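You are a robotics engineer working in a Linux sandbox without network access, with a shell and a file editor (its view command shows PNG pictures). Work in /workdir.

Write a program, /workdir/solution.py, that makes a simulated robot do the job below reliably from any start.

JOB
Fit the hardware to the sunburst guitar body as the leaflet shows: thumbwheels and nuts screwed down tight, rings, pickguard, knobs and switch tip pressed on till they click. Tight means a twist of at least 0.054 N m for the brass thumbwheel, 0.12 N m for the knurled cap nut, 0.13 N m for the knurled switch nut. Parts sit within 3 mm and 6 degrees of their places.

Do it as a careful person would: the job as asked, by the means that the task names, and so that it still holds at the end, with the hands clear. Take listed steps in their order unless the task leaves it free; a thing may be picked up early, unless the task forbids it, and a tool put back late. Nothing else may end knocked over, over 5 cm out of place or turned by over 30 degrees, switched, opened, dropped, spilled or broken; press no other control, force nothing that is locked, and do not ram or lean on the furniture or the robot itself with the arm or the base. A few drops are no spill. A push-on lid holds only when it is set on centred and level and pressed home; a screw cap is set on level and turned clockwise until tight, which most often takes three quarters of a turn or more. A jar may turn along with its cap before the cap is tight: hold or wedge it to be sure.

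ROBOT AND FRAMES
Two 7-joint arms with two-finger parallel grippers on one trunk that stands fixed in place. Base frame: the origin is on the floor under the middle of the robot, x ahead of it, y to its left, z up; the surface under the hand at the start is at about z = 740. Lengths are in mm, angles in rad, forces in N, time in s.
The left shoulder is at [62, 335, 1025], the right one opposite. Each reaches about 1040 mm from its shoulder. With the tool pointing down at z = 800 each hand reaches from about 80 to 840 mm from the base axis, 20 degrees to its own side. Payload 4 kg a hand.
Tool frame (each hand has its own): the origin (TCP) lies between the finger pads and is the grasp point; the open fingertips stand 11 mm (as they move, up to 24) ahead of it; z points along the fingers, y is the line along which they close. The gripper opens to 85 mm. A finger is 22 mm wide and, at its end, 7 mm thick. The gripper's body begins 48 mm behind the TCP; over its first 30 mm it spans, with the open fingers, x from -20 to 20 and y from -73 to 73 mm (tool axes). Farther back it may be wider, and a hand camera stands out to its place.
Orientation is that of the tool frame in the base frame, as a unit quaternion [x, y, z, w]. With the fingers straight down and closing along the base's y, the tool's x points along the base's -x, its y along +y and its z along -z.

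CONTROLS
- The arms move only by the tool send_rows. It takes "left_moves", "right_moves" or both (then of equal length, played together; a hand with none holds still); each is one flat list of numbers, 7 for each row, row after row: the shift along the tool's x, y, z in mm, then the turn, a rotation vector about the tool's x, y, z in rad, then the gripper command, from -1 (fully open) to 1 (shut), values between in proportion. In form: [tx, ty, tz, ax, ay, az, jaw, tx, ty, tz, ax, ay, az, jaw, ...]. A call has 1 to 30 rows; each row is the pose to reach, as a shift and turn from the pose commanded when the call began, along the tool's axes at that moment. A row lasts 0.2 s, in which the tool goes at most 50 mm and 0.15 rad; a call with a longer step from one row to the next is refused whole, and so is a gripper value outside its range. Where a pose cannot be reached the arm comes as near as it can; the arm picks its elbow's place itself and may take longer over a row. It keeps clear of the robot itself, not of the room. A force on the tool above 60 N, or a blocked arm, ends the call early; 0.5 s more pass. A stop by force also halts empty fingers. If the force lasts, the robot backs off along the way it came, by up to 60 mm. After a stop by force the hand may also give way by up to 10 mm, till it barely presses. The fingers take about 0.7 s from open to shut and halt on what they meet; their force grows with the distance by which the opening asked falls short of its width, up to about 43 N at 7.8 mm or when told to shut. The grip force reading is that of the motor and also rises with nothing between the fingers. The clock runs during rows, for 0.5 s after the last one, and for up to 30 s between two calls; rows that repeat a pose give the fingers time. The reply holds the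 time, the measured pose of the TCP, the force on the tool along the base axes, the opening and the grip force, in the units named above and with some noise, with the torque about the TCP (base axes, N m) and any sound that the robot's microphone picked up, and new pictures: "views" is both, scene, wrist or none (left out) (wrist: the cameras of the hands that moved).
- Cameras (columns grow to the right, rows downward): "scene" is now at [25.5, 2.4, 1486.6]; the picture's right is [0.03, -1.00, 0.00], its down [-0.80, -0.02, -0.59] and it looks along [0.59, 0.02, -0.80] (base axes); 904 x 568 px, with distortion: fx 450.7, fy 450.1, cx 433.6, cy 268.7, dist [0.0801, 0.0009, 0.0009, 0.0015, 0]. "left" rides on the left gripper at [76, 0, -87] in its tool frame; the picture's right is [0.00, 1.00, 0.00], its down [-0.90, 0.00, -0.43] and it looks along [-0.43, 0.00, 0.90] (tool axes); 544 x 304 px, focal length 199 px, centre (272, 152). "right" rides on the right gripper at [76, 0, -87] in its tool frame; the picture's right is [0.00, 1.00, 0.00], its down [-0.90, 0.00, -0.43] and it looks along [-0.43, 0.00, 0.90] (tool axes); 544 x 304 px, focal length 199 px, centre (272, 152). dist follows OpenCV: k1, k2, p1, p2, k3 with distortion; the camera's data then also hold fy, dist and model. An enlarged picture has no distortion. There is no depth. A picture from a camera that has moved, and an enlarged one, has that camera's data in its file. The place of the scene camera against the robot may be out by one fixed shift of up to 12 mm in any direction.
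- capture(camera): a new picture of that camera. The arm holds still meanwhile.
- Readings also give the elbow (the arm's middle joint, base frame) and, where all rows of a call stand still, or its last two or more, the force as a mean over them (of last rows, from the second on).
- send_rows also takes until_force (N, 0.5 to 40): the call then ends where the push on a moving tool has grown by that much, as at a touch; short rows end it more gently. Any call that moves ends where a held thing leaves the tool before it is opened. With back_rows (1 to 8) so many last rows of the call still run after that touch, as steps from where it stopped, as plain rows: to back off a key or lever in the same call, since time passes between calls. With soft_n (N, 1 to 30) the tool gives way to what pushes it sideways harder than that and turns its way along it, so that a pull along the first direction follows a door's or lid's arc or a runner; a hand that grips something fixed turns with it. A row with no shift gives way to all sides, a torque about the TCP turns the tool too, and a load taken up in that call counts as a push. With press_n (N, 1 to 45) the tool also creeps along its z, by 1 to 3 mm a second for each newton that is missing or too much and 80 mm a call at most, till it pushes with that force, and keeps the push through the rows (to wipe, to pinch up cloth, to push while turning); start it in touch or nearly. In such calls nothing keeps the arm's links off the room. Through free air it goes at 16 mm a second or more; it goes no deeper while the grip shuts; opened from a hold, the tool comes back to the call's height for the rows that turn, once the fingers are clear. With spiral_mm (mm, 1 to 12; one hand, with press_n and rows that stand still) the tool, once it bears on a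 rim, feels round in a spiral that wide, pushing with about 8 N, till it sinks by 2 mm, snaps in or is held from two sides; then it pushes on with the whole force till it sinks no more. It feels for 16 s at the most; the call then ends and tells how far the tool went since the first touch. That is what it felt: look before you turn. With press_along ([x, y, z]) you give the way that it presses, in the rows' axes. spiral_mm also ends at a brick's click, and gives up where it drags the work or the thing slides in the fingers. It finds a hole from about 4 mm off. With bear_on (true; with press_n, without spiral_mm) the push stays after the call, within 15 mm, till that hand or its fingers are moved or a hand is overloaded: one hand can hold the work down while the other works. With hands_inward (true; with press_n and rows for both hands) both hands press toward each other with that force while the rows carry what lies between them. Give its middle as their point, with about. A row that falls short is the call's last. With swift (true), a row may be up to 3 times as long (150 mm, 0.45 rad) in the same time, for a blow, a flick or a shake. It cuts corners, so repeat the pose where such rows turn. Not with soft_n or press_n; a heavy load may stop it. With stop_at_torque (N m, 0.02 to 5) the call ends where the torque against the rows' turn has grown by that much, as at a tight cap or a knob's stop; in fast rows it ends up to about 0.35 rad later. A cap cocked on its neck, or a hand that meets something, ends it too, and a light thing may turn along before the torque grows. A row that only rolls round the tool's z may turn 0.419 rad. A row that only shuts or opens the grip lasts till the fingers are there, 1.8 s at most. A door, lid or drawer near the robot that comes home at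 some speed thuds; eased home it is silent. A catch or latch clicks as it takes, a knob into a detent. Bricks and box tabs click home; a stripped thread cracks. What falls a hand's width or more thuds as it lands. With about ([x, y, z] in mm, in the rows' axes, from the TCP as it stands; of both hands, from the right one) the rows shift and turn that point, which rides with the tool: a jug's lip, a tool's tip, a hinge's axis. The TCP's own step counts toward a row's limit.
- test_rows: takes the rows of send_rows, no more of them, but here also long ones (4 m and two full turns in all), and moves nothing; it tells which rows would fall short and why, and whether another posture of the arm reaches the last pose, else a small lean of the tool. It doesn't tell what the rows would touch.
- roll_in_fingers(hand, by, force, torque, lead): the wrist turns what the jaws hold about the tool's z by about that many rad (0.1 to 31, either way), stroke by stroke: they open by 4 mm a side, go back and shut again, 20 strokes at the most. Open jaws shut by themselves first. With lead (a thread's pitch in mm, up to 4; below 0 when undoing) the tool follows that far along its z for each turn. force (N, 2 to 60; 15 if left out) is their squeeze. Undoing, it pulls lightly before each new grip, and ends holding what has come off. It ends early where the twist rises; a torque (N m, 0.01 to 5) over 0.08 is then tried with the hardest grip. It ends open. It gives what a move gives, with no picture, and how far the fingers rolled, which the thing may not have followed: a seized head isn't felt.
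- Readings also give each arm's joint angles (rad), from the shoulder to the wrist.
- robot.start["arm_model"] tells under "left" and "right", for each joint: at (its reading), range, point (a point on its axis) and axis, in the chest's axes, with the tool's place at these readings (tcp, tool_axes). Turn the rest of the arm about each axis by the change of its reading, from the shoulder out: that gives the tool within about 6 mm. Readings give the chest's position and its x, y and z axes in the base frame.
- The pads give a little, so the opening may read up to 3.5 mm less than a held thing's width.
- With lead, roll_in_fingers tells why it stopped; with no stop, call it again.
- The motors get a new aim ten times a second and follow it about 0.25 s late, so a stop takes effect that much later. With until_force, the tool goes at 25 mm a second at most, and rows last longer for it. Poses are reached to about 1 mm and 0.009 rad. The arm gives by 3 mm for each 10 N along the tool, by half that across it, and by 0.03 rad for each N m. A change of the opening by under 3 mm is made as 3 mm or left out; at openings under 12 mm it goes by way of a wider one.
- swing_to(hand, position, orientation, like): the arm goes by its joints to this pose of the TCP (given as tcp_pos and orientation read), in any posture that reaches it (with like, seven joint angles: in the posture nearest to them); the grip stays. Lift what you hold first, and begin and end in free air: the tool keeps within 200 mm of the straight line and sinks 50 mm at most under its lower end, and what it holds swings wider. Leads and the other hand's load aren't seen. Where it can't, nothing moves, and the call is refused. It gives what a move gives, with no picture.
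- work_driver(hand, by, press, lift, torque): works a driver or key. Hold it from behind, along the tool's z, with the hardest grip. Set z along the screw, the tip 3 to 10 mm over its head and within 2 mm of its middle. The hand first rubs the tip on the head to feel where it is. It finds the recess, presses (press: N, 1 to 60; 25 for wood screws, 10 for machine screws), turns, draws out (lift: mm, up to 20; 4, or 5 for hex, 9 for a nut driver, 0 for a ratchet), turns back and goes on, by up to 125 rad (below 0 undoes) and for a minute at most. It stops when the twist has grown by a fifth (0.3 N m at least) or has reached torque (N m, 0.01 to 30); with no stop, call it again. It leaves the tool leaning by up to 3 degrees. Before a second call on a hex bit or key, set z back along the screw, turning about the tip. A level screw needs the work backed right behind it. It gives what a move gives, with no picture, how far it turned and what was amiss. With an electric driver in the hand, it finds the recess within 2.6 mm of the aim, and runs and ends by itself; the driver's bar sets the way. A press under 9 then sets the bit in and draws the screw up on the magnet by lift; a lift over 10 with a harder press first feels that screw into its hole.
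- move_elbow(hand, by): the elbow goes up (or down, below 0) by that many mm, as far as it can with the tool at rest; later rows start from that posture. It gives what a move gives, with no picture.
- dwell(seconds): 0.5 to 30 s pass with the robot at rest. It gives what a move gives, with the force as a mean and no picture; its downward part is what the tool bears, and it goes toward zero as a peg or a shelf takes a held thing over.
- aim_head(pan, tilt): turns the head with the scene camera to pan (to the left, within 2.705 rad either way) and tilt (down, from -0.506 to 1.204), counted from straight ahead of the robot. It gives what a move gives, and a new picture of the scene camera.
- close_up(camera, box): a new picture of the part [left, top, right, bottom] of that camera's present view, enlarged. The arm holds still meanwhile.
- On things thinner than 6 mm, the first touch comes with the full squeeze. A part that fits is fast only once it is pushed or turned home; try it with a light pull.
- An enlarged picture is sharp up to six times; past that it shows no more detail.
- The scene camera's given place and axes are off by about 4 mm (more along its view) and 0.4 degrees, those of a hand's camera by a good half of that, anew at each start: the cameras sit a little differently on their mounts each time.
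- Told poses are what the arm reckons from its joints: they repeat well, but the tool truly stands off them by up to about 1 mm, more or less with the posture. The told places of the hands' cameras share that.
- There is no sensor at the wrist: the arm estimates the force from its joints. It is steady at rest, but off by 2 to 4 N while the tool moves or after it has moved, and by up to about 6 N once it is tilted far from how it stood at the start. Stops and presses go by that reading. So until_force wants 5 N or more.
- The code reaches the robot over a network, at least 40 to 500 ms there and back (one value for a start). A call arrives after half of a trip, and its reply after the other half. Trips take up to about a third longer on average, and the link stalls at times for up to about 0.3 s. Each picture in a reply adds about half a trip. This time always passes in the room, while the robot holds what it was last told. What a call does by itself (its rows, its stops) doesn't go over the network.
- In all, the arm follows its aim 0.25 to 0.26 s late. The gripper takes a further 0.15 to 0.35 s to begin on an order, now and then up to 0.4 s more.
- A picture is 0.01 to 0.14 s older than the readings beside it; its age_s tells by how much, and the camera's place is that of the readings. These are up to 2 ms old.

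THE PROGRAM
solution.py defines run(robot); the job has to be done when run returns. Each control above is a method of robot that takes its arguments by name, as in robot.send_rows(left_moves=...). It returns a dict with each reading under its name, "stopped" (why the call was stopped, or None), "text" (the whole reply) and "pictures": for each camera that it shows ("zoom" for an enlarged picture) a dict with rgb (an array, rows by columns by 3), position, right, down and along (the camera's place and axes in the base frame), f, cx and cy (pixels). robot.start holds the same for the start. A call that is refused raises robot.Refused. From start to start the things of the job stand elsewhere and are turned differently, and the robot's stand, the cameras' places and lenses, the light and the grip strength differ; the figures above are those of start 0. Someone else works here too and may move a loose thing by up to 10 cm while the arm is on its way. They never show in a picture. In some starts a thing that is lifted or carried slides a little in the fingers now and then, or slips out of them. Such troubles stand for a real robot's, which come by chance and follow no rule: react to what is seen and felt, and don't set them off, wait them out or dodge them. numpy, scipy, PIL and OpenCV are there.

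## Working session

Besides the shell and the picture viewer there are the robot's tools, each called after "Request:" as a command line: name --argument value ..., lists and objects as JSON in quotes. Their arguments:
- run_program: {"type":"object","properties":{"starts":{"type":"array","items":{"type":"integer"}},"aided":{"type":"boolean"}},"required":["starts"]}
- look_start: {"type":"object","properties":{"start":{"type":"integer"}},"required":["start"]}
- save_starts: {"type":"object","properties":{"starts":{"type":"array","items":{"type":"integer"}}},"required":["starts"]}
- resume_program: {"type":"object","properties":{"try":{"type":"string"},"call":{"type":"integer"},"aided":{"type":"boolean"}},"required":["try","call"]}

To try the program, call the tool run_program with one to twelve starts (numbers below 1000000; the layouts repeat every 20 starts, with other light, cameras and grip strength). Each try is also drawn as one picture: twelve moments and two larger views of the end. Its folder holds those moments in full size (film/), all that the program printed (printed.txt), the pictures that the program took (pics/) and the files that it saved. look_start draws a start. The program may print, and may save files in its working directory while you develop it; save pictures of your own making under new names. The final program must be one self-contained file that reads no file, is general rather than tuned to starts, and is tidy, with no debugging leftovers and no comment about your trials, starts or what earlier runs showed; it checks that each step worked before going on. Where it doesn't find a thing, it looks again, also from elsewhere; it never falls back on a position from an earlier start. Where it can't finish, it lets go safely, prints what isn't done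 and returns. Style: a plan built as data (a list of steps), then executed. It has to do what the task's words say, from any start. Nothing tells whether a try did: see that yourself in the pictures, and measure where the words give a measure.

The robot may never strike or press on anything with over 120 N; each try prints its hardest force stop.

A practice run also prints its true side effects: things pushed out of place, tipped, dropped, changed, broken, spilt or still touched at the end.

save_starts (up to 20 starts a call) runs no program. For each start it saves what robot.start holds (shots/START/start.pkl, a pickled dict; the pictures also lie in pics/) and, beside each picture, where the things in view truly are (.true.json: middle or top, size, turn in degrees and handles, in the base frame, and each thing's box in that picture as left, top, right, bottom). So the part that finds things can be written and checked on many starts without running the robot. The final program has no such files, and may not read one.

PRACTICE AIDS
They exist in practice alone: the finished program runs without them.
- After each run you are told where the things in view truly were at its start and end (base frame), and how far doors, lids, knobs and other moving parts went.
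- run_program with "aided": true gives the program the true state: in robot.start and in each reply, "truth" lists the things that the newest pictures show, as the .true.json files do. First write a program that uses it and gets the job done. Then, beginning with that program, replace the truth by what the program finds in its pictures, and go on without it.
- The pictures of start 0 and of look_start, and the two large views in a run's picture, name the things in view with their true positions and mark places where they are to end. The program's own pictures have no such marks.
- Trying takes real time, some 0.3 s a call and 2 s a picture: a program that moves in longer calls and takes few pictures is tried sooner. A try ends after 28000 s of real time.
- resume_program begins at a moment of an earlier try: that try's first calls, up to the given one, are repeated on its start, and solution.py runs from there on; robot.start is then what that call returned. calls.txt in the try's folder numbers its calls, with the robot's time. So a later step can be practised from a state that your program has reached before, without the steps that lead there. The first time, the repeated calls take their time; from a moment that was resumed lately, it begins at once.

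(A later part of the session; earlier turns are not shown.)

Request:
run_program --starts '[0,3,9,12]' --aided true

```text
start 0: the program ran to its end; ended at 472 s after 191 calls; force stops 0; side effects: none; picture: runs/014_start0/film.png
truly, at the start (base frame, mm): chrome pickup middle [799.0, 328.0, 752.0], turned 19.0 degrees; chrome pickup middle [433.0, 298.0, 760.0], turned -8.0 degrees; saddle bridge middle [666.0, -414.0, 754.0], turned 66.0 degrees; tailpiece bar middle [645.0, -316.0, 754.0], turned 47.0 degrees; switch washer middle [555.0, -276.0, 756.0], turned -90.0 degrees; pickup ring middle [497.0, 506.0, 748.0], turned -125.0 degrees; pickup ring middle [416.0, 410.0, 752.0], turned 101.0 degrees; black pickguard middle [676.0, 372.0, 757.0], turned -90.0 degrees; brass thumbwheel middle [495.0, -321.0, 757.0], turned -90.0 degrees; knurled cap nut middle [614.0, -249.0, 754.0], turned -97.0 degrees; brass thumbwheel middle [495.0, -266.0, 757.0], turned -90.0 degrees; knurled cap nut middle [525.0, -489.0, 746.0], turned -45.0 degrees; gold volume knob middle [409.0, -470.0, 748.0], turned 134.0 degrees; gold volume knob middle [388.0, -313.0, 753.0], turned -102.0 degrees; black tone knob middle [659.0, -470.0, 748.0], turned -1.0 degrees; knurled switch nut middle [555.0, -331.0, 758.0], turned -90.0 degrees
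truly, at the end (base frame, mm): chrome pickup middle [799.0, 328.0, 752.0], turned 19.0 degrees; chrome pickup middle [433.0, 298.0, 760.0], turned -8.0 degrees; saddle bridge middle [553.0, 102.0, 799.0], turned -89.0 degrees; tailpiece bar middle [645.0, -317.0, 754.0], turned 47.0 degrees; switch washer middle [554.0, -276.0, 756.0], turned -90.0 degrees; pickup ring middle [497.0, 506.0, 748.0], turned -125.0 degrees; pickup ring middle [416.0, 410.0, 752.0], turned 101.0 degrees; black pickguard middle [676.0, 372.0, 757.0], turned -90.0 degrees; brass thumbwheel middle [590.0, 101.0, 791.0], turned 52.0 degrees; knurled cap nut middle [613.0, -250.0, 754.0], turned -97.0 degrees; brass thumbwheel middle [516.0, 101.0, 790.0], turned -41.0 degrees; knurled cap nut middle [525.0, -489.0, 746.0], turned -45.0 degrees; gold volume knob middle [409.0, -470.0, 748.0], turned 134.0 degrees; gold volume knob middle [388.0, -314.0, 753.0], turned -104.0 degrees; black tone knob middle [659.0, -470.0, 748.0], turned -1.0 degrees; knurled switch nut middle [555.0, -331.0, 758.0], turned -90.0 degrees
Stopped: dev limit. Not fitted: tailpiece, cap nut, cap nut, pickup, pickup, pickup ring, pickup ring, pickguard, black knob, gold knob, gold knob, switch washer, switch nut, switch tip.

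start 3: the program ran to its end; ended at 263 s after 130 calls; force stops 0; side effects: none; picture: runs/014_start3/film.png
truly, at the start (base frame, mm): chrome pickup middle [399.0, 412.0, 760.0], turned 77.0 degrees; chrome pickup middle [544.0, 500.0, 752.0], turned 84.0 degrees; saddle bridge middle [337.0, -496.0, 747.0], turned 78.0 degrees; tailpiece bar middle [560.0, -432.0, 751.0], turned 36.0 degrees; switch washer middle [460.0, -275.0, 756.0], turned -90.0 degrees; pickup ring middle [711.0, 323.0, 744.0], turned -91.0 degrees; pickup ring middle [677.0, 450.0, 744.0], turned 162.0 degrees; black pickguard middle [576.0, 372.0, 757.0], turned -90.0 degrees; brass thumbwheel middle [400.0, -320.0, 757.0], turned -90.0 degrees; knurled cap nut middle [456.0, -458.0, 746.0], turned 135.0 degrees; brass thumbwheel middle [400.0, -265.0, 757.0], turned -90.0 degrees; knurled cap nut middle [297.0, -440.0, 746.0], turned -117.0 degrees; gold volume knob middle [311.0, -394.0, 756.0], turned 110.0 degrees; gold volume knob middle [396.0, -374.0, 756.0], turned -85.0 degrees; black tone knob middle [653.0, -279.0, 748.0], turned 97.0 degrees; knurled switch nut middle [460.0, -330.0, 758.0], turned -90.0 degrees
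truly, at the end (base frame, mm): chrome pickup middle [453.0, 46.0, 786.0], turned 90.0 degrees; chrome pickup middle [544.0, 500.0, 752.0], turned 84.0 degrees; saddle bridge middle [337.0, -496.0, 747.0], turned 78.0 degrees; tailpiece bar middle [560.0, -432.0, 751.0], turned 36.0 degrees; switch washer middle [460.0, -275.0, 756.0], turned -90.0 degrees; pickup ring middle [453.0, 47.0, 789.0], turned -90.0 degrees; pickup ring middle [677.0, 450.0, 744.0], turned 162.0 degrees; black pickguard middle [377.0, -46.0, 793.0], turned -90.0 degrees; brass thumbwheel middle [400.0, -320.0, 757.0], turned -90.0 degrees; knurled cap nut middle [456.0, -458.0, 746.0], turned 135.0 degrees; brass thumbwheel middle [400.0, -265.0, 757.0], turned -90.0 degrees; knurled cap nut middle [297.0, -440.0, 746.0], turned -117.0 degrees; gold volume knob middle [311.0, -394.0, 756.0], turned 110.0 degrees; gold volume knob middle [396.0, -374.0, 756.0], turned -85.0 degrees; black tone knob middle [653.0, -279.0, 748.0], turned 97.0 degrees; knurled switch nut middle [460.0, -330.0, 758.0], turned -90.0 degrees
Stopped: dev limit. Not fitted: thumbwheel, thumbwheel, tailpiece, bridge, cap nut, cap nut, pickup, pickup ring, black knob, gold knob, gold knob, switch washer, switch nut, switch tip.

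start 9: the program ran to its end; ended at 572 s after 227 calls; force stops 2, the hardest at 92 N; side effects: gb body is still touched; gb tip is still touched; picture: runs/014_start9/film.png
truly, at the start (base frame, mm): chrome pickup middle [362.0, 421.0, 760.0], turned 144.0 degrees; chrome pickup middle [538.0, 382.0, 760.0], turned 0.0 degrees; saddle bridge middle [634.0, -365.0, 755.0], turned -9.0 degrees; tailpiece bar middle [757.0, -371.0, 746.0], turned -38.0 degrees; switch washer middle [510.0, -325.0, 756.0], turned -90.0 degrees; pickup ring middle [715.0, 251.0, 744.0], turned 33.0 degrees; pickup ring middle [466.0, 356.0, 752.0], turned -170.0 degrees; black pickguard middle [607.0, 339.0, 757.0], turned -92.0 degrees; brass thumbwheel middle [450.0, -370.0, 757.0], turned -90.0 degrees; knurled cap nut middle [341.0, -373.0, 749.0], turned -28.0 degrees; brass thumbwheel middle [450.0, -315.0, 757.0], turned -90.0 degrees; knurled cap nut middle [456.0, -503.0, 746.0], turned -161.0 degrees; gold volume knob middle [369.0, -518.0, 748.0], turned -130.0 degrees; gold volume knob middle [513.0, -434.0, 756.0], turned -75.0 degrees; black tone knob middle [506.0, -489.0, 748.0], turned 9.0 degrees; knurled switch nut middle [510.0, -380.0, 758.0], turned -90.0 degrees
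truly, at the end (base frame, mm): chrome pickup middle [362.0, 421.0, 760.0], turned 144.0 degrees; chrome pickup middle [538.0, 382.0, 760.0], turned 0.0 degrees; saddle bridge middle [634.0, -365.0, 755.0], turned -9.0 degrees; tailpiece bar middle [757.0, -371.0, 746.0], turned -38.0 degrees; switch washer middle [588.0, -167.0, 786.0], turned -74.0 degrees; pickup ring middle [715.0, 251.0, 744.0], turned 33.0 degrees; pickup ring middle [466.0, 356.0, 752.0], turned -170.0 degrees; black pickguard middle [607.0, 339.0, 757.0], turned -92.0 degrees; brass thumbwheel middle [450.0, -370.0, 757.0], turned -90.0 degrees; knurled cap nut middle [341.0, -373.0, 749.0], turned -28.0 degrees; brass thumbwheel middle [450.0, -315.0, 757.0], turned -90.0 degrees; knurled cap nut middle [456.0, -503.0, 746.0], turned -161.0 degrees; gold volume knob middle [369.0, -518.0, 748.0], turned -130.0 degrees; gold volume knob middle [512.0, -435.0, 756.0], turned -75.0 degrees; black tone knob middle [403.0, 126.0, 795.0], turned 82.0 degrees; knurled switch nut middle [588.0, -167.0, 790.0], turned -50.0 degrees
switch tip: the switch tip does not go onto its seat
switch tip: the switch tip does not go onto its seat
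Stopped: stopped in row 9 (right hand): the force on the tool passed its limit at 73 N (the readings are from after the stop); the commanded pose is now the measured one. Not fitted: switch tip, thumbwheel, thumbwheel, tailpiece, bridge, cap nut, cap nut, pickup, pickup, pickup ring, pickup ring, pickguard, gold knob, gold knob.
The hands could not be parked: stopped in row 4 (right hand): the force on the tool passed its limit at 92 N (the readings are from after the stop); the commanded pose is now the measured one.

start 12: the program ran to its end; ended at 901 s after 315 calls; force stops 0; side effects: none; picture: runs/014_start12/film.png
truly, at the start (base frame, mm): chrome pickup middle [372.0, 315.0, 760.0], turned -15.0 degrees; chrome pickup middle [450.0, 416.0, 752.0], turned -27.0 degrees; saddle bridge middle [711.0, -478.0, 747.0], turned -171.0 degrees; tailpiece bar middle [638.0, -460.0, 754.0], turned 48.0 degrees; switch washer middle [510.0, -375.0, 756.0], turned -90.0 degrees; pickup ring middle [358.0, 200.0, 752.0], turned 111.0 degrees; pickup ring middle [495.0, 201.0, 752.0], turned 41.0 degrees; black pickguard middle [626.0, 272.0, 757.0], turned -90.0 degrees; brass thumbwheel middle [450.0, -420.0, 757.0], turned -90.0 degrees; knurled cap nut middle [372.0, -321.0, 746.0], turned -109.0 degrees; brass thumbwheel middle [450.0, -365.0, 757.0], turned -90.0 degrees; knurled cap nut middle [653.0, -396.0, 754.0], turned -69.0 degrees; gold volume knob middle [529.0, -564.0, 748.0], turned 121.0 degrees; gold volume knob middle [310.0, -196.0, 748.0], turned 156.0 degrees; black tone knob middle [429.0, -555.0, 748.0], turned -16.0 degrees; knurled switch nut middle [510.0, -430.0, 758.0], turned -90.0 degrees
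truly, at the end (base frame, mm): chrome pickup middle [372.0, 315.0, 760.0], turned -15.0 degrees; chrome pickup middle [450.0, 416.0, 752.0], turned -27.0 degrees; saddle bridge middle [711.0, -478.0, 747.0], turned -171.0 degrees; tailpiece bar middle [502.0, 51.0, 793.0], turned -90.0 degrees; switch washer middle [510.0, -375.0, 756.0], turned -90.0 degrees; pickup ring middle [358.0, 200.0, 752.0], turned 111.0 degrees; pickup ring middle [495.0, 201.0, 752.0], turned 41.0 degrees; black pickguard middle [626.0, 272.0, 757.0], turned -90.0 degrees; brass thumbwheel middle [450.0, -420.0, 757.0], turned -90.0 degrees; knurled cap nut middle [543.0, 51.0, 805.0], turned 147.0 degrees; brass thumbwheel middle [450.0, -365.0, 757.0], turned -90.0 degrees; knurled cap nut middle [461.0, 51.0, 805.0], turned -44.0 degrees; gold volume knob middle [529.0, -564.0, 748.0], turned 121.0 degrees; gold volume knob middle [310.0, -196.0, 748.0], turned 156.0 degrees; black tone knob middle [429.0, -555.0, 748.0], turned -16.0 degrees; knurled switch nut middle [510.0, -430.0, 758.0], turned -90.0 degrees
cap nut: the cap nut is no longer where it was
Stopped: dev limit. Not fitted: thumbwheel, thumbwheel, bridge, pickup, pickup, pickup ring, pickup ring, pickguard, black knob, gold knob, gold knob, switch washer, switch nut, switch tip.
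```

```bash
cd /workdir/runs; cut -c1-260 014_start9/log.txt
```

```text
[5 6s]    find_body shift [5.25 1.61 0.88] turn [ 0.3 -0.   2.7] sup 0.79
[5 6s]    spot_parts pickg[106 386] picku[-38 405] picku[210 300] picku[-136  477] picku[ 36 433] tailp[ 252 -322] bridg[ 127 -314] washe[   6 -274] gold [-136 -467] gold [   8 -384] black[   2 -438] thumb[ -54 -320] thumb[ -54 -265] nut[   6 -330] cap n[ -49 
[11 39s]    calibrate mount [2.25 1.95 4.61] [-4. -2.  3.] body [502.63 -49.63 740.  ] -0.4 sup 0.65 3s
[18 59s]    calibrate mount [1.37 1.43 4.19] [-2. -6.  2.] body [502.81 -49.66 740.  ] -2.5 sup 0.74 3s
[18 59s] STEP black knob (-100.4, 177) real 105
[22 68s]    locate black knob [ 505.9 -489.8  738.8] t2 off [ 3. -2. -1.] sup 0.70 3s
[22 68s]    plan direct right cost 0.06 tips [ 0.  -0.   4.2] pitch 0 pick tilt 2 2s
[24 74s]    pick shift [0.39 0.53 0.13] turn [ 0. -0.  0.] sup 0.60
[27 81s]     r [('until_force', 8)] [ 506.3 -488.5  766.8] F [-1.2, -0.6, 0.6] Tz 0.02 w 33.90 q7 1.78 el 1323 []
[33 91s]    insert shift [-0.91  0.54 -1.04] turn [ 0. -0. -0.] sup 0.64
[34 91s]    refit_held d [0.21 1.1  0.96] turn [ 1.7 -0.1  0. ] sup 0.62 0s
[39 101s]     r [('until_force', 7)] [402.2 127.7 815.4] F [-0.4, -1.0, -0.5] Tz 0.06 w 24.80 q7 1.76 el 1276 []
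[46 110s]    inspect shift [-0.45  0.05  0.29] turn [ 0.  -0.1 -0. ] sup 0.63
[52 125s]     r [('until_force', 30)] [402.5 128.5 825.3] F [-4.3, -6.0, 24.6] Tz 0.01 w 0.00 q7 1.29 el 1287 ['heard: snap']
[58 133s]    inspect shift [-0.73 -0.31 -0.7 ] turn [ 0.  -0.1  0. ] sup 0.54
[58 133s] STEP switch washer (85.8, -115) real 201
[62 139s]    locate switch washer [ 510.2 -324.9  754.9] t0 off [ 2. -1. -0.] sup 0.69 3s
[62 139s]    plan direct right cost 0.02 tips [ 0.  -0.  -1.3] pitch 0 pick tilt 0 2s
[64 146s]    pick shift [0.05 0.29 0.01] turn [ 0.  0. -0.] sup 0.78
[67 153s]     r [('until_force', 8)] [ 510.6 -324.4  777.1] F [0.0, 1.0, -0.3] Tz 0.22 w 42.70 q7 1.26 el 1339 []
[73 162s]    insert shift [ 0.62  0.04 -1.38] turn [-0.  0.  0.] sup 0.51
[74 162s]    refit_held d [-0.06 -0.19 -0.05] turn [ 0.2 -0.1 -0. ] sup 0.71 0s
[79 174s]     r [('until_force', 7)] [ 589.5 -164.9  809.2] F [-1.4, -0.4, -0.7] Tz 0.15 w 33.90 q7 1.26 el 1300 []
[86 183s]    inspect shift [ 1.12 -0.28 -0.7 ] turn [-0.1 -0.1 -0. ] sup 0.66
[86 183s] STEP switch nut (85.8, -115) real 264
[90 188s]    locate switch nut [ 510.4 -380.   754.7] t0 off [ 2. -0. -1.] sup 0.73 3s
[90 188s]    plan direct right cost 0.03 tips [ 0.  -0.  -1.2] pitch 0 pick tilt 0 2s
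[92 195s]    pick shift [-0.48  0.25  0.1 ] turn [-0.  0. -0.] sup 0.75
[95 202s]     r [('until_force', 8)] [ 510.3 -379.8  778.7] F [0.1, -0.7, 0.2] Tz 0.11 w 28.00 q7 0.76 el 1344 []
[101 211s]    insert shift [ 0.79  0.04 -0.29] turn [-0.  0.  0.] sup 0.55
[102 211s]    refit_held d [ 0.02 -0.56 -0.87] turn [-1.1 -0.   0. ] sup 0.76 0s
[107 223s]     r [('until_force', 7)] [ 589.  -164.8  816.2] F [-0.8, 0.4, -0.4] Tz 0.11 w 18.50 q7 1.29 el 1304 []
[114 232s]    inspect shift [ 0.85 -0.12  6.23] turn [ 0.1 -0.1 -0. ] sup 0.65
[119 243s]     r [('until_force', 8)] [ 589.  -164.9  813.2] F [-0.6, -0.8, -0.8] Tz 0.17 w 26.90 q7 2.19 el 1285 []
[120 249s]     r [('stop_at_torque', 0.26)] [ 589.  -164.9  812.7] F [-1.7, -1.3, 2.7] Tz 0.16 w 18.50 q7 -1.91 el 1240 []
[124 263s]     r [('stop_at_torque', 0.26)] [ 589.2 -164.9  812.6] F [-1.5, -3.9, 0.0] Tz -0.04 w 18.50 q7 -1.95 el 1252 []
[128 276s]     r [('stop_at_torque', 0.26)] [ 588.7 -165.3  813.2] F [1.0, -1.9, -0.3] Tz 0.01 w 18.90 q7 -1.87 el 1224 []
[132 289s]     r [('stop_at_torque', 0.26)] [ 588.9 -165.1  812.7] F [-1.1, -1.7, -0.1] Tz -0.05 w 18.90 q7 -1.92 el 1243 []
[135 306s]     r [('stop_at_torque', 0.26)] [ 589.5 -164.3  812.7] F [-0.6, 1.1, -0.1] Tz 0.00 w 18.90 q7 -1.94 el 1247 []
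[138 321s]     r [('stop_at_torque', 0.26)] [ 589.1 -164.7  812.6] F [-2.3, -0.7, -0.3] Tz -0.06 w 18.90 q7 -1.96 el 1254 []
[142 334s]     r [('stop_at_torque', 0.26)] [ 588.6 -165.2  813.2] F [-2.4, -3.7, -1.0] Tz 0.02 w 18.90 q7 -1.96 el 1254 []
[145 350s]     r [('stop_at_torque', 0.26)] [ 588.9 -164.9  813.9] F [-0.5, -1.0, -1.4] Tz 0.15 w 18.50 q7 -1.94 el 1254 []
[149 360s]     r [('stop_at_torque', 0.26)] [ 589.7 -164.7  812.6] F [-0.4, -0.5, -1.2] Tz -0.09 w 18.50 q7 1.53 el 1227 ['stopped in row 7 (right hand): the torque grew by the amount asked; the commanded pose is now the measured one']
[153 367s]     r [('stop_at_torque', 0.26)] [ 589.5 -164.9  813.2] F [-0.5, 0.3, -0.4] Tz -0.13 w 18.90 q7 1.51 el 1230 ['stopped in row 7 (right hand): the torque grew by the amount asked; the commanded pose is now the measured one']
[160 376s]    inspect shift [ 1.23  0.05 -1.61] turn [ 0.1 -0.1  0. ] sup 0.69
[160 376s] STEP switch tip (85.8, -115) real 499
[164 380s]    locate switch tip [ 558.3 -374.7  752.3] t84 off [ 3. -3. -3.] sup 0.71 2s
[168 389s]    locate switch tip [ 558.2 -374.8  752.5] t84 off [ 3. -3. -3.] sup 0.54 7s
[168 389s]    plan direct right cost 1.72 tips [0.  1.4 9.9] pitch 78 pick tilt 6 159s
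[170 424s]    pick shift [-0.13  0.81 -0.24] turn [ 0. -0.  0.] sup 0.69
[173 431s]     r [('until_force', 8)] [ 547.3 -366.8  776.5] F [-0.9, -0.8, 0.7] Tz 0.12 w 20.30 q7 1.66 el 1256 []
[179 441s]    insert shift [-0.06  0.66 -0.96] turn [-0.  0.  0.] sup 0.58
[180 441s]    refit_held d [0.01 0.7  0.36] turn [ 0.6 -0.2 -0. ] sup 0.67 0s
[185 451s]     r [('until_force', 7)] [ 594.1 -186.2  820.4] F [2.5, 0.7, 6.5] Tz 0.46 w 11.20 q7 1.82 el 965 []
[186 458s]     r [('press_n', 9), ('spiral_mm', 3)] [ 594.2 -186.6  818.6] F [3.2, 0.3, 1.6] Tz 0.25 w 11.20 q7 1.84 el 964 ['the right tool went since the first touch: [0.2, -0.5, -1.5]', 'stopped in row 8 (right hand): it sank and bears again, or is held fro
[187 459s] !! TROUBLE the switch tip does not go onto its seat
[191 472s]    refit_held d [0.01 0.66 0.33] turn [ 2.5 -0.3 -0. ] sup 0.65 0s
[193 476s]     r [('until_force', 6)] [ 534.4 -383.5  781.7] F [-0.6, 0.6, 3.5] Tz -0.12 w 11.20 q7 -1.53 el 1233 ["stopped in row 4 (right hand): the force on the tool changed by as much as was asked; the commanded pose now lies on the row's line, as far alon
[200 489s]    locate switch tip [ 561.2 -371.7  752.8] t82 off [6. 6. 1.] sup 0.58 3s
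[204 498s]    locate switch tip [ 561.  -371.9  753.1] t82 off [6. 6. 1.] sup 0.42 7s
[204 498s]    plan direct right cost 1.71 tips [0.  6.2 5. ] pitch 35 pick tilt 47 155s
[206 531s]    pick shift [0.01 1.14 0.28] turn [-0.1 -0.  -0. ] sup 0.63
[209 538s]     r [('until_force', 8)] [ 551.9 -350.5  777. ] F [-1.7, -0.8, 1.2] Tz 0.26 w 21.30 q7 -1.92 el 1231 []
[215 549s]    insert shift [ 0.35 -0.57 -0.01] turn [-0. -0.  0.] sup 0.55
[216 549s]    refit_held d [ 0.04  1.1  -0.05] turn [2.1 0.1 0. ] sup 0.65 0s
[221 558s]     r [('until_force', 7)] [ 594.  -146.5  836. ] F [-2.1, -1.5, 0.5] Tz 0.29 w 10.80 q7 0.68 el 1183 ["stopped in row 8 (right hand): the force on the tool changed by as much as was asked; the commanded pose now lies on the row's line, as far along
[222 563s]     r [('press_n', 9), ('spiral_mm', 3)] [ 593.9 -143.8  830.8] F [-2.0, -1.9, 0.1] Tz 0.26 w 10.80 q7 0.68 el 1174 ['the right tool went since the first touch: [-0.3, 2.5, -5.3]', 'stopped in row 8 (right hand): it sank and bears again, or is held 
[223 564s] !! TROUBLE the switch tip does not go onto its seat
[225 569s]     r [] [ 584.8 -246.7  845.2] F [-1.8, -1.6, 0.9] Tz 0.26 w 10.80 q7 0.23 el 1146 ['stopped in row 9 (right hand): the force on the tool passed its limit at 73 N (the readings are from after the stop); the commanded pose is now the me']
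[225 569s] !! TROUBLE stopped in row 9 (right hand): the force on the tool passed its limit at 73 N (the readings are from after the stop); the commanded pose is now the measured one
[227 572s]     r [] [ 583.2 -272.2  856.9] F [-1.7, -0.6, 6.8] Tz 0.33 w 10.80 q7 0.08 el 1152 ['stopped in row 4 (right hand): the force on the tool passed its limit at 92 N (the readings are from after the stop); the commanded pose is now the me']
[227 572s] !! TROUBLE stopped in row 4 (right hand): the force on the tool passed its limit at 92 N (the readings are from after the stop); the commanded pose is now the measured one
[227 572s] END left 14 real 1035
```

```bash
cd /workdir/runs; cut -c1-220 014_start3/log.txt; ls 014_start3 014_start3/pics | head -40
```

```text
[5 7s]    find_body shift [ 5.49  6.21 -0.12] turn [ 0.  -0.1  2.9] sup 0.80
[5 7s]    spot_parts pickg[123 369] picku[255 320] picku[222 447] picku[-54 412] picku[ 91 499] tailp[ 113 -439] bridg[-115 -495] washe[   6 -274] gold [-142 -394] gold [ -57 -373] black[ 199 -278] thumb[ -54 -320] thumb
[11 38s]    calibrate mount [ 2.82  1.68 -2.36] [-2. -2.  4.] body [452.76  -0.14 740.  ] -0.6 sup 0.64 3s
[18 58s]    calibrate mount [-0.82  0.99  4.65] [-1.  0.  4.] body [452.53   0.33 740.  ] -3.4 sup 0.73 3s
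[18 58s] STEP pickup (0, 46.9) real 103
[23 69s]    locate pickup [398.7 411.8 748. ] t0 off [-1. -0. -0.] sup 0.68 3s
[23 69s]    plan direct left cost 0.06 tips [ 0.  0. 11.] pitch 0 pick tilt 0 1s
[25 78s]    pick shift [-0.1   0.34 -0.25] turn [-0.2 -0.   0. ] sup 0.75
[28 84s]     l [('until_force', 8)] [399.4 412.1 781.3] F [-0.2, 1.8, 2.1] Tz -0.11 w 47.20 q7 0.62 el 1380 []
[34 92s]    insert shift [ 0.25 -0.62 -0.61] turn [0. 0. 0.] sup 0.78
[35 92s]    refit_held d [ 0.06 -0.77  0.16] turn [ 0.2  0.2 -0.1] sup 0.81 1s
[40 103s]     l [('until_force', 7)] [453.9  46.5 809.4] F [-0.6, 1.4, -0.6] Tz 0.00 w 38.00 q7 -0.46 el 1347 []
[47 112s]    inspect shift [ 0.86 -0.65 -0.06] turn [-0.3 -0.2  0.3] sup 0.75
[47 112s] STEP pickup ring (0, 46.9) real 174
[51 119s]    locate pickup ring [711.4 322.2 739.4] t0 off [ 3.  3. -1.] sup 0.88 2s
[51 119s]    plan direct left cost 0.98 tips [  0. -20.   4.] pitch 6 pick tilt 6 3s
[53 129s]    pick shift [-0.4   0.23  0.11] turn [-0. -0.  0.] sup 0.88
[56 135s]     l [('until_force', 8)] [688.8 323.  765.1] F [-0.5, 1.0, 2.3] Tz 0.12 w 56.00 q7 0.10 el 1264 []
[62 145s]    insert shift [ 0.72 -0.63 -0.1 ] turn [ 0.  -0.   0.2] sup 0.65
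[63 145s]    refit_held d [ 0.17 -0.96  0.38] turn [-0.6  0.  -0.1] sup 0.83 1s
[68 155s]     l [('until_force', 7)] [431.7  46.6 812.2] F [-1.7, 3.4, 0.4] Tz 0.07 w 46.80 q7 -0.65 el 1366 []
[75 164s]    inspect shift [ 0.04 -0.63  0.78] turn [ 0.1 -0.4 -0.1] sup 0.80
[81 179s]     l [('until_force', 30)] [453.5  45.8 814.8] F [0.5, 1.4, 2.1] Tz 0.03 w 45.60 q7 -0.55 el 1349 ['heard: snap', "stopped in row 28 (left hand): the force on the tool changed by as much as was asked; the comm
[87 186s]    inspect shift [ 0.04 -0.47 -0.11] turn [-0.1 -0.5 -0. ] sup 0.72
[87 186s] STEP pickguard (-74, -49) real 266
[91 192s]    locate pickguard [578.3 368.9 755.6] t5 off [1. 0. 0.] sup 0.85 3s
[91 192s]    plan direct left cost 0.12 tips [ 0.  -0.  -1.3] pitch 0 pick tilt 5 2s
[93 199s]    pick shift [ 0.12 -0.11  0.08] turn [-0.1  0.  -0.3] sup 0.78
[96 206s]     l [('until_force', 8)] [576.2 368.8 776. ] F [-1.5, 0.4, 1.4] Tz 0.10 w 53.20 q7 -1.04 el 1318 []
[102 216s]    insert shift [ 0.27 -0.68 -0.13] turn [-0.   0.   0.1] sup 0.76
[103 216s]    refit_held d [ 0.1  -0.17 -1.27] turn [-0.8  0.1  0. ] sup 0.75 1s
[108 225s]     l [('until_force', 7)] [378.7 -49.5 816.1] F [-1.3, 1.2, 1.2] Tz 0.00 w 44.80 q7 -2.05 el 1329 []
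[115 233s]    inspect shift [-0.59 -0.93  1.11] turn [-0.  -0.1 -0.2] sup 0.75
[121 248s]     l [('until_force', 30)] [378.4 -49.5 818.2] F [-0.8, 0.3, 2.8] Tz 0.00 w 0.00 q7 -2.05 el 1334 ['heard: snap', "stopped in row 27 (left hand): the force on the tool changed by as much as was asked; the com
[127 256s]    inspect shift [-0.19 -0.6   1.2 ] turn [0.5 0.1 0.3] sup 0.74
[127 256s] !! TROUBLE dev limit
[130 263s] END left 14 real 362
014_start3:
calls.txt
film
film.png
fits.pkl
log.txt
pics
printed.txt
solution.py
state00.pkl
state01.pkl
state02.pkl

014_start3/pics:
000_left.json
000_left.png
000_right.json
000_right.png
000_scene.json
000_scene.png
004_zoom.json
004_zoom.png
005_zoom.json
005_zoom.png
006_zoom.json
006_zoom.png
009_zoom.json
009_zoom.png
011_zoom.json
011_zoom.png
014_zoom.json
014_zoom.png
018_zoom.json
018_zoom.png
021_zoom.json
021_zoom.png
023_zoom.json
023_zoom.png
027_zoom.json
027_zoom.png
```

```bash
cd /workdir/runs; cut -c1-170 014_start12/log.txt | grep -v "until_force', 8"; grep -n -A22 "STEP thumbwheel (37" 014_start0/log.txt | cut -c1-170; tail -14 014_start0/log.txt | cut -c1-170
```

```text
[5 6s]    find_body shift [ 0.91 -5.23  8.77] turn [-0.2 -0.1  2.8] sup 0.78
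[5 6s]    spot_parts pickg[124 368] picku[-146  299] picku[-10 299] picku[-130  415] picku[-58 503] tailp[ 135 -360] bridg[ 204 -375] washe[   6 -274] gold [  26 -464] go
[11 39s]    calibrate mount [-1.97 -0.1   3.  ] [-0.  1.  5.] body [503.02 -99.67 740.  ] -1.0 sup 0.68 4s
[18 59s]    calibrate mount [ 3.84  0.35 -0.06] [-0.  0.  7.] body [503.67 -99.53 740.  ] -8.7 sup 0.68 3s
[18 59s] STEP tailpiece (0, 151) real 102
[22 67s]    locate tailpiece [ 639.5 -460.9  747.8] t0 off [ 4.  0. -0.] sup 0.66 3s
[22 67s]    plan direct right cost 0.11 tips [ 0.  -0.   2.4] pitch 0 pick tilt 0 1s
[24 76s]    pick shift [-0.96  0.96 -0.06] turn [0.  0.  0.1] sup 0.79
[34 97s]    insert shift [-1.07 -0.25 -0.21] turn [ 0.   0.  -0.1] sup 0.57
[35 97s]    refit_held d [ 0.14 -1.01  0.47] turn [-0.6  0.1 -0.6] sup 0.81 1s
[40 109s]     r [('until_force', 7)] [503.2  51.  813.7] F [1.7, 1.1, 0.6] Tz 0.30 w 18.70 q7 1.95 el 1241 []
[47 118s]    inspect shift [-1.3   0.32  0.13] turn [-0.1  0.1 -0.3] sup 0.75
[47 118s] STEP cap nut (-41, 151) real 179
[51 124s]    locate cap nut [ 373.1 -321.3  740. ] t3 off [ 3. -3. -0.] sup 0.55 4s
[51 124s]    locate switch washer [ 370.8 -310.3  756.6] t90 off [ 0.  7. 11.] sup 0.45 3s
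[51 124s]    locate switch nut [ 371.4 -321.1  744.8] t29 off [ 2. -2.  1.] sup 0.39 4s
[51 124s]    plan direct right cost 0.69 tips [0.  8.  5.2] pitch 0 pick tilt 3 9s
[53 147s]    pick shift [-0.79  0.82 -0.01] turn [ 0. -0.  0.] sup 0.61
[62 163s]    insert shift [-1.67  0.08 -0.35] turn [-0. -0.  0.] sup 0.54
[63 163s]    refit_held d [ 0.13 -5.26 -3.39] turn [-4.4  0.1 -0. ] sup 0.55 0s
[68 172s]     r [('until_force', 7)] [451.7  51.8 837.7] F [1.7, -0.2, 0.4] Tz 0.17 w 15.10 q7 1.89 el 1259 []
[75 181s]    inspect shift [-3.5  -0.17 -0.45] turn [-0.  0. -0.] sup 0.20
[79 185s]    locate cap nut [469.4  43.9 792.3] t81 off [  5.  -2. -17.] sup 0.48 3s
[83 195s]    locate cap nut [474.3  70.4 792.2] t76 off [ 10.  13. -17.] sup 0.38 8s
[83 195s]    locate switch washer [481.1  62.  802.1] t76 off [17.  9. -8.] sup 0.44 5s
[86 212s]    spot_parts pickg[124 368] picku[-146  299] picku[-10 299] picku[-130  415] picku[-58 503] bridg[ 204 -375] washe[   6 -274] gold [  26 -464] gold [-82 166] b
[90 231s]    locate cap nut [ 654.7 -396.1  747.4] t4 off [ 5.  1. -1.] sup 0.49 3s
[94 242s]    locate cap nut [ 653.5 -396.2  747.8] t0 off [ 4.  1. -0.] sup 0.43 8s
[94 242s]    locate switch washer [ 656.  -389.9  748. ] t0 off [ 6.  7. -5.] sup 0.14 5s
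[94 242s]    locate switch nut [ 653.9 -394.5  747.8] t0 off [ 4.  3. -3.] sup 0.27 6s
[94 242s]    plan direct right cost 0.07 tips [ 0.  -0.   2.4] pitch 0 pick tilt 0 1s
[96 263s]    pick shift [ 0.17  0.55 -0.04] turn [-0.1  0.  -0. ] sup 0.55
[105 280s]    insert shift [-2.04 -0.11 -0.01] turn [-0. -0.  0.] sup 0.55
[106 280s]    refit_held d [0.06 1.76 0.31] turn [ 2.2 -0.  -0. ] sup 0.70 0s
[111 288s]     r [('until_force', 7)] [461.5  52.  831.9] F [1.7, -1.5, 2.5] Tz 0.17 w 15.10 q7 -1.51 el 1322 ["stopped in row 5 (right hand): the force on the tool chang
[118 297s]    inspect shift [-1.38 -0.34  7.05] turn [-0.1 -0.3  0. ] sup 0.46
[125 320s]     r [('stop_at_torque', 0.26)] [462.   51.6 825.1] F [-1.6, -2.4, -0.9] Tz 0.20 w 15.10 q7 -1.92 el 1242 []
[129 333s]     r [('stop_at_torque', 0.26)] [462.1  51.4 826.3] F [-1.0, -2.1, 0.0] Tz 0.17 w 16.60 q7 -1.89 el 1233 []
[133 348s]     r [('stop_at_torque', 0.26)] [462.2  51.4 825.8] F [-0.1, 1.0, -0.5] Tz 0.23 w 15.10 q7 -1.88 el 1229 []
[137 361s]     r [('stop_at_torque', 0.26)] [461.8  51.  825.8] F [2.1, -5.0, 0.2] Tz 0.09 w 16.60 q7 -1.90 el 1230 []
[140 373s]     r [('stop_at_torque', 0.26)] [461.6  51.2 826. ] F [2.0, -3.4, -0.6] Tz 0.21 w 15.10 q7 -1.88 el 1231 []
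[143 389s]     r [('stop_at_torque', 0.26)] [461.7  51.8 826. ] F [-0.7, -1.9, 0.0] Tz 0.15 w 16.60 q7 -1.89 el 1231 []
[147 402s]     r [('stop_at_torque', 0.26)] [461.8  51.5 825.2] F [-1.6, -0.5, -1.0] Tz -0.01 w 15.10 q7 -1.88 el 1226 []
[150 416s]     r [('stop_at_torque', 0.26)] [461.7  51.6 826.3] F [-1.4, 0.3, 0.1] Tz 0.11 w 15.80 q7 -1.92 el 1245 []
[153 424s]     r [('stop_at_torque', 0.26)] [462.7  51.2 826.3] F [2.0, 0.2, 0.1] Tz 0.15 w 15.80 q7 1.86 el 1213 ['stopped in row 4 (right hand): the torque grew by the 
[156 430s]     r [('stop_at_torque', 0.26)] [462.2  51.2 825.7] F [2.5, 0.6, 1.7] Tz 0.23 w 15.10 q7 0.89 el 1307 ['stopped in row 9 (right hand): the torque grew by the 
[160 439s]     r [('stop_at_torque', 0.26)] [462.   51.4 826.1] F [1.8, -0.4, -1.0] Tz 0.14 w 15.10 q7 0.88 el 1306 ['stopped in row 9 (right hand): the torque grew by th
[164 447s]     r [('stop_at_torque', 0.26)] [461.5  51.5 826.7] F [0.7, -1.7, 1.1] Tz 0.19 w 15.10 q7 1.35 el 1243 ['stopped in row 7 (right hand): the torque grew by the
[168 452s]     r [('stop_at_torque', 0.26)] [462.3  51.2 826.6] F [2.0, -0.2, -0.2] Tz 0.11 w 15.80 q7 1.86 el 1196 ['stopped in row 4 (right hand): the torque grew by th
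[175 461s]    inspect shift [-1.6  -0.26 -0.96] turn [ 0.1 -0.1  0. ] sup 0.47
[175 461s] STEP cap nut (41, 151) real 614
[180 471s]    locate cap nut [607.8 288.1 755.2] t88 off [-0. -7.  1.] sup 0.44 2s
[184 480s]    locate cap nut [606.4 288.  753.8] t68 off [-1. -7.  2.] sup 0.36 7s
[187 490s]    spot_parts pickg[124 368] picku[-146  299] picku[-10 299] picku[-130  415] picku[-58 503] bridg[ 204 -375] washe[   6 -274] gold [  26 -464] gold [-81 166] 
[191 510s]    locate cap nut [ 528.  -245.5  794.6] t100 off [-4. 19. 46.] sup 0.40 3s
[195 518s]    locate cap nut [ 528.4 -246.4  791.6] t81 off [ 9. 18. 45.] sup 0.38 8s
[195 518s]    locate switch washer [ 516.9 -264.4  758.9] t90 off [-9.  1. 11.] sup 0.27 5s
[195 518s]    locate switch nut [ 541.8 -264.7  752. ] t93 off [13. -0.  4.] sup 0.22 6s
[195 518s]    plan direct right cost 1.60 tips [0.  3.6 7.9] pitch 65 pick tilt 16 164s
[197 551s]    pick shift [ 3.63 -1.34 -0.07] turn [ 0.  0. -0.] sup 0.10
[197 551s] !! TROUBLE the cap nut is no longer where it was
[203 558s]    locate cap nut [ 541.5 -253.3  792.4] t85 off [  9. -13.   0.] sup 0.26 4s
[207 568s]    locate cap nut [ 533.  -242.1  790.2] t72 off [-7.  4. -1.] sup 0.26 10s
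[210 582s]    spot_parts pickg[124 368] picku[-146  299] picku[-10 299] picku[-130  415] picku[-58 503] bridg[ 204 -375] washe[   6 -274] gold [  26 -464] gold [-84 166] 
[214 600s]    locate cap nut [ 530.1 -270.5  749.3] t74 off [  4. -12.   3.] sup 0.38 3s
[218 610s]    locate cap nut [ 542.3 -254.5  791.5] t71 off [18.  5. 45.] sup 0.22 8s
[221 622s]    spot_parts pickg[124 368] picku[-146  299] picku[-10 299] picku[-130  415] picku[-58 503] bridg[ 204 -375] washe[   6 -274] gold [  26 -464] gold [-84 166] 
[221 622s]    spot_parts cap n[-84 166] 2s
[225 642s]    locate cap nut [431.7  69.5 793.1] t72 off [ 6. -0.  4.] sup 0.53 3s
[229 651s]    locate cap nut [422.6  69.2 792.6] t90 off [ 5. -3.  2.] sup 0.55 5s
[229 651s]    locate switch washer [418.9  61.4 802.3] t90 off [-1. -5. 11.] sup 0.30 4s
[229 651s]    locate switch nut [424.4  67.8 788.9] t32 off [ 5. -1.  0.] sup 0.37 5s
[229 651s]    plan direct left cost 1.71 tips [0.  3.6 8.5] pitch 78 pick tilt 12 133s
[231 684s]    pick shift [-0.41  0.02 -0.29] turn [ 0.  0. -0.] sup 0.48
[240 701s]    insert shift [-2.73 -0.1  -0.02] turn [-0.  0.  0.] sup 0.62
[241 701s]    refit_held d [ 0.04 -0.75  0.65] turn [-0.4  0.  -0. ] sup 0.62 0s
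[246 710s]     l [('until_force', 7)] [553.3  68.  818.3] F [1.4, 1.2, 4.6] Tz 0.10 w 15.10 q7 2.36 el 1086 []
[253 721s]    inspect shift [-2.94  0.25  5.87] turn [-0.1  0.5  0. ] sup 0.57
[260 746s]     l [('stop_at_torque', 0.26)] [542.5  50.9 826.1] F [-0.6, -3.9, 0.3] Tz 0.15 w 15.10 q7 1.94 el 1229 []
[264 758s]     l [('stop_at_torque', 0.26)] [544.   51.3 826.6] F [-0.8, 1.3, -0.2] Tz 0.15 w 16.60 q7 -0.78 el 1316 ['stopped in row 10 (left hand): the torque grew by t
[268 769s]     l [('stop_at_torque', 0.26)] [542.4  50.9 826.1] F [-0.1, -4.0, 0.1] Tz 0.09 w 15.80 q7 1.92 el 1226 []
[272 781s]     l [('stop_at_torque', 0.26)] [543.5  51.1 826.5] F [-0.6, -0.7, 0.5] Tz 0.21 w 16.60 q7 -0.49 el 1318 ['stopped in row 11 (left hand): the torque grew by t
[276 792s]     l [('stop_at_torque', 0.26)] [543.4  50.7 826.3] F [1.3, 0.7, 0.7] Tz 0.04 w 15.10 q7 1.95 el 1239 []
[280 807s]     l [('stop_at_torque', 0.26)] [542.4  51.  825.8] F [-4.5, -2.9, -0.5] Tz 0.18 w 16.60 q7 1.98 el 1245 []
[284 824s]     l [('stop_at_torque', 0.26)] [543.1  50.9 826.5] F [-1.0, -0.7, -1.0] Tz 0.09 w 15.10 q7 1.90 el 1217 []
[288 838s]     l [('stop_at_torque', 0.26)] [542.6  51.  825.7] F [-4.2, -2.7, 0.7] Tz 0.07 w 16.60 q7 1.91 el 1212 []
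[291 850s]     l [('stop_at_torque', 0.26)] [543.4  52.6 825.9] F [-0.4, 0.9, 1.4] Tz 0.07 w 15.50 q7 1.01 el 1304 ['stopped in row 16 (left hand): the torque grew by the
[295 859s]     l [('stop_at_torque', 0.26)] [544.   54.1 826.7] F [-0.8, 0.7, 0.6] Tz 0.04 w 15.80 q7 -1.24 el 1276 ['stopped in row 8 (left hand): the torque grew by the
[299 873s]     l [('stop_at_torque', 0.26)] [543.5  51.2 827.5] F [-0.3, -2.3, 1.3] Tz 0.04 w 15.80 q7 1.93 el 1230 []
[302 881s]     l [('stop_at_torque', 0.26)] [542.9  51.7 826.6] F [-0.7, -0.1, 1.2] Tz 0.05 w 15.80 q7 -1.88 el 1235 ['stopped in row 4 (left hand): the torque grew by th
[305 885s]     l [('stop_at_torque', 0.26)] [542.9  51.6 826.8] F [-1.9, 0.0, 0.2] Tz 0.07 w 15.80 q7 -1.90 el 1237 ['stopped in row 4 (left hand): the torque grew by the
[312 894s]    inspect shift [-2.63  0.57 -0.96] turn [ 0.5  0.2 -0. ] sup 0.63
[312 894s] !! TROUBLE dev limit
[315 901s] END left 14 real 1514
25:[92 244s] STEP thumbwheel (37, 101) real 340
26-[96 250s]    locate thumbwheel [ 494.2 -320.7  754.6] t0 off [ 1. -1. -1.] sup 0.69 3s
27-[96 250s]    plan direct right cost 0.04 tips [ 0.  -0.  -1.5] pitch 0 pick tilt 0 2s
28-[98 257s]    pick shift [0.27 0.03 0.08] turn [-0. -0. -0.] sup 0.77
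29-[101 264s]     r [('until_force', 8)] [ 494.5 -321.4  777.4] F [0.6, -0.1, 0.6] Tz 0.05 w 28.10 q7 1.46 el 1325 []
30-[107 272s]    insert shift [-0.6   0.47  0.22] turn [-0. -0. -0.] sup 0.58
31-[108 272s]    refit_held d [ 0.06 -0.49 -0.78] turn [-1.5  0.1 -0. ] sup 0.62 0s
32-[113 282s]     r [('until_force', 7)] [589.8 101.4 816.9] F [1.3, 0.7, 0.1] Tz 0.10 w 17.60 q7 1.95 el 1167 []
33-[120 291s]    inspect shift [-0.45  0.46  4.37] turn [ 0.2 -0.1  0. ] sup 0.59
34-[125 300s]     r [('until_force', 8)] [590.3 102.  811.9] F [-0.5, -0.6, 1.3] Tz -0.04 w 26.50 q7 2.31 el 1167 []
35-[126 307s]     r [('stop_at_torque', 0.26)] [589.9 102.1 811.4] F [0.4, 1.1, 1.5] Tz -0.12 w 18.70 q7 -2.26 el 1169 []
36-[130 323s]     r [('stop_at_torque', 0.26)] [589.8 102.1 811. ] F [0.2, 0.5, 0.0] Tz 0.05 w 17.60 q7 -2.29 el 1176 []
37-[133 340s]     r [('stop_at_torque', 0.26)] [589.4 101.3 811.1] F [-1.8, -2.7, 1.0] Tz -0.09 w 18.70 q7 -2.25 el 1164 []
38-[137 355s]     r [('stop_at_torque', 0.26)] [590.  102.  811.3] F [0.8, 0.2, -1.8] Tz 0.01 w 17.60 q7 -2.26 el 1168 []
39-[140 367s]     r [('stop_at_torque', 0.26)] [589.5 101.1 811.3] F [-1.2, -0.5, 0.2] Tz -0.03 w 18.70 q7 1.19 el 1199 ['stopped in row 9 (right hand): the torque grew b
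40-[144 378s]     r [('stop_at_torque', 0.26)] [589.7 101.2 811.6] F [0.0, -0.7, -1.6] Tz -0.16 w 18.30 q7 -2.23 el 1161 []
41-[147 391s]     r [('stop_at_torque', 0.26)] [589.8 101.3 812. ] F [0.7, -0.5, -0.8] Tz 0.08 w 17.60 q7 0.05 el 1205 ['stopped in row 12 (right hand): the torque grew b
42-[151 398s]     r [('stop_at_torque', 0.26)] [589.9 101.5 812.1] F [0.7, -1.2, 0.1] Tz -0.18 w 18.30 q7 2.12 el 1166 ['stopped in row 5 (right hand): the torque grew by
43-[158 406s]    inspect shift [-0.61  0.5   1.45] turn [0. 0. 0.] sup 0.61
44-[158 406s] STEP bridge (0, 101) real 531
45-[162 412s]    locate bridge [ 665.9 -410.6  747.9] t21 off [3. 1. 7.] sup 0.79 4s
46-[162 412s]    plan direct right cost 0.78 tips [  0.  -20.    1.6] pitch 0 pick tilt 16 4s
47-[165 427s]    pick shift [ 0.51 -0.7  -0.18] turn [-0.   0.   0.1] sup 0.76
[147 391s]     r [('stop_at_torque', 0.26)] [589.8 101.3 812. ] F [0.7, -0.5, -0.8] Tz 0.08 w 17.60 q7 0.05 el 1205 ['stopped in row 12 (right hand): the torque grew by t
[151 398s]     r [('stop_at_torque', 0.26)] [589.9 101.5 812.1] F [0.7, -1.2, 0.1] Tz -0.18 w 18.30 q7 2.12 el 1166 ['stopped in row 5 (right hand): the torque grew by th
[158 406s]    inspect shift [-0.61  0.5   1.45] turn [0. 0. 0.] sup 0.61
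[158 406s] STEP bridge (0, 101) real 531
[162 412s]    locate bridge [ 665.9 -410.6  747.9] t21 off [3. 1. 7.] sup 0.79 4s
[162 412s]    plan direct right cost 0.78 tips [  0.  -20.    1.6] pitch 0 pick tilt 16 4s
[165 427s]    pick shift [ 0.51 -0.7  -0.18] turn [-0.   0.   0.1] sup 0.76
[168 434s]     r [('until_force', 8)] [ 649.  -411.6  775.7] F [-0.3, 0.2, 0.2] Tz 0.03 w 21.80 q7 -0.12 el 1236 []
[175 446s]    insert shift [-0.77  0.43  0.21] turn [-0.   0.  -0.1] sup 0.68
[176 446s]    refit_held d [ 0.55 -0.51 -0.68] turn [ 0.8  0.4 -0.6] sup 0.75 0s
[181 457s]     r [('until_force', 7)] [571.4 101.6 820.4] F [0.1, -0.4, 0.5] Tz -0.01 w 13.30 q7 2.12 el 1184 []
[188 465s]    inspect shift [-1.19  0.77  0.76] turn [-0.5 -0.2  0.6] sup 0.77
[188 465s] !! TROUBLE dev limit
[191 472s] END left 14 real 599
```

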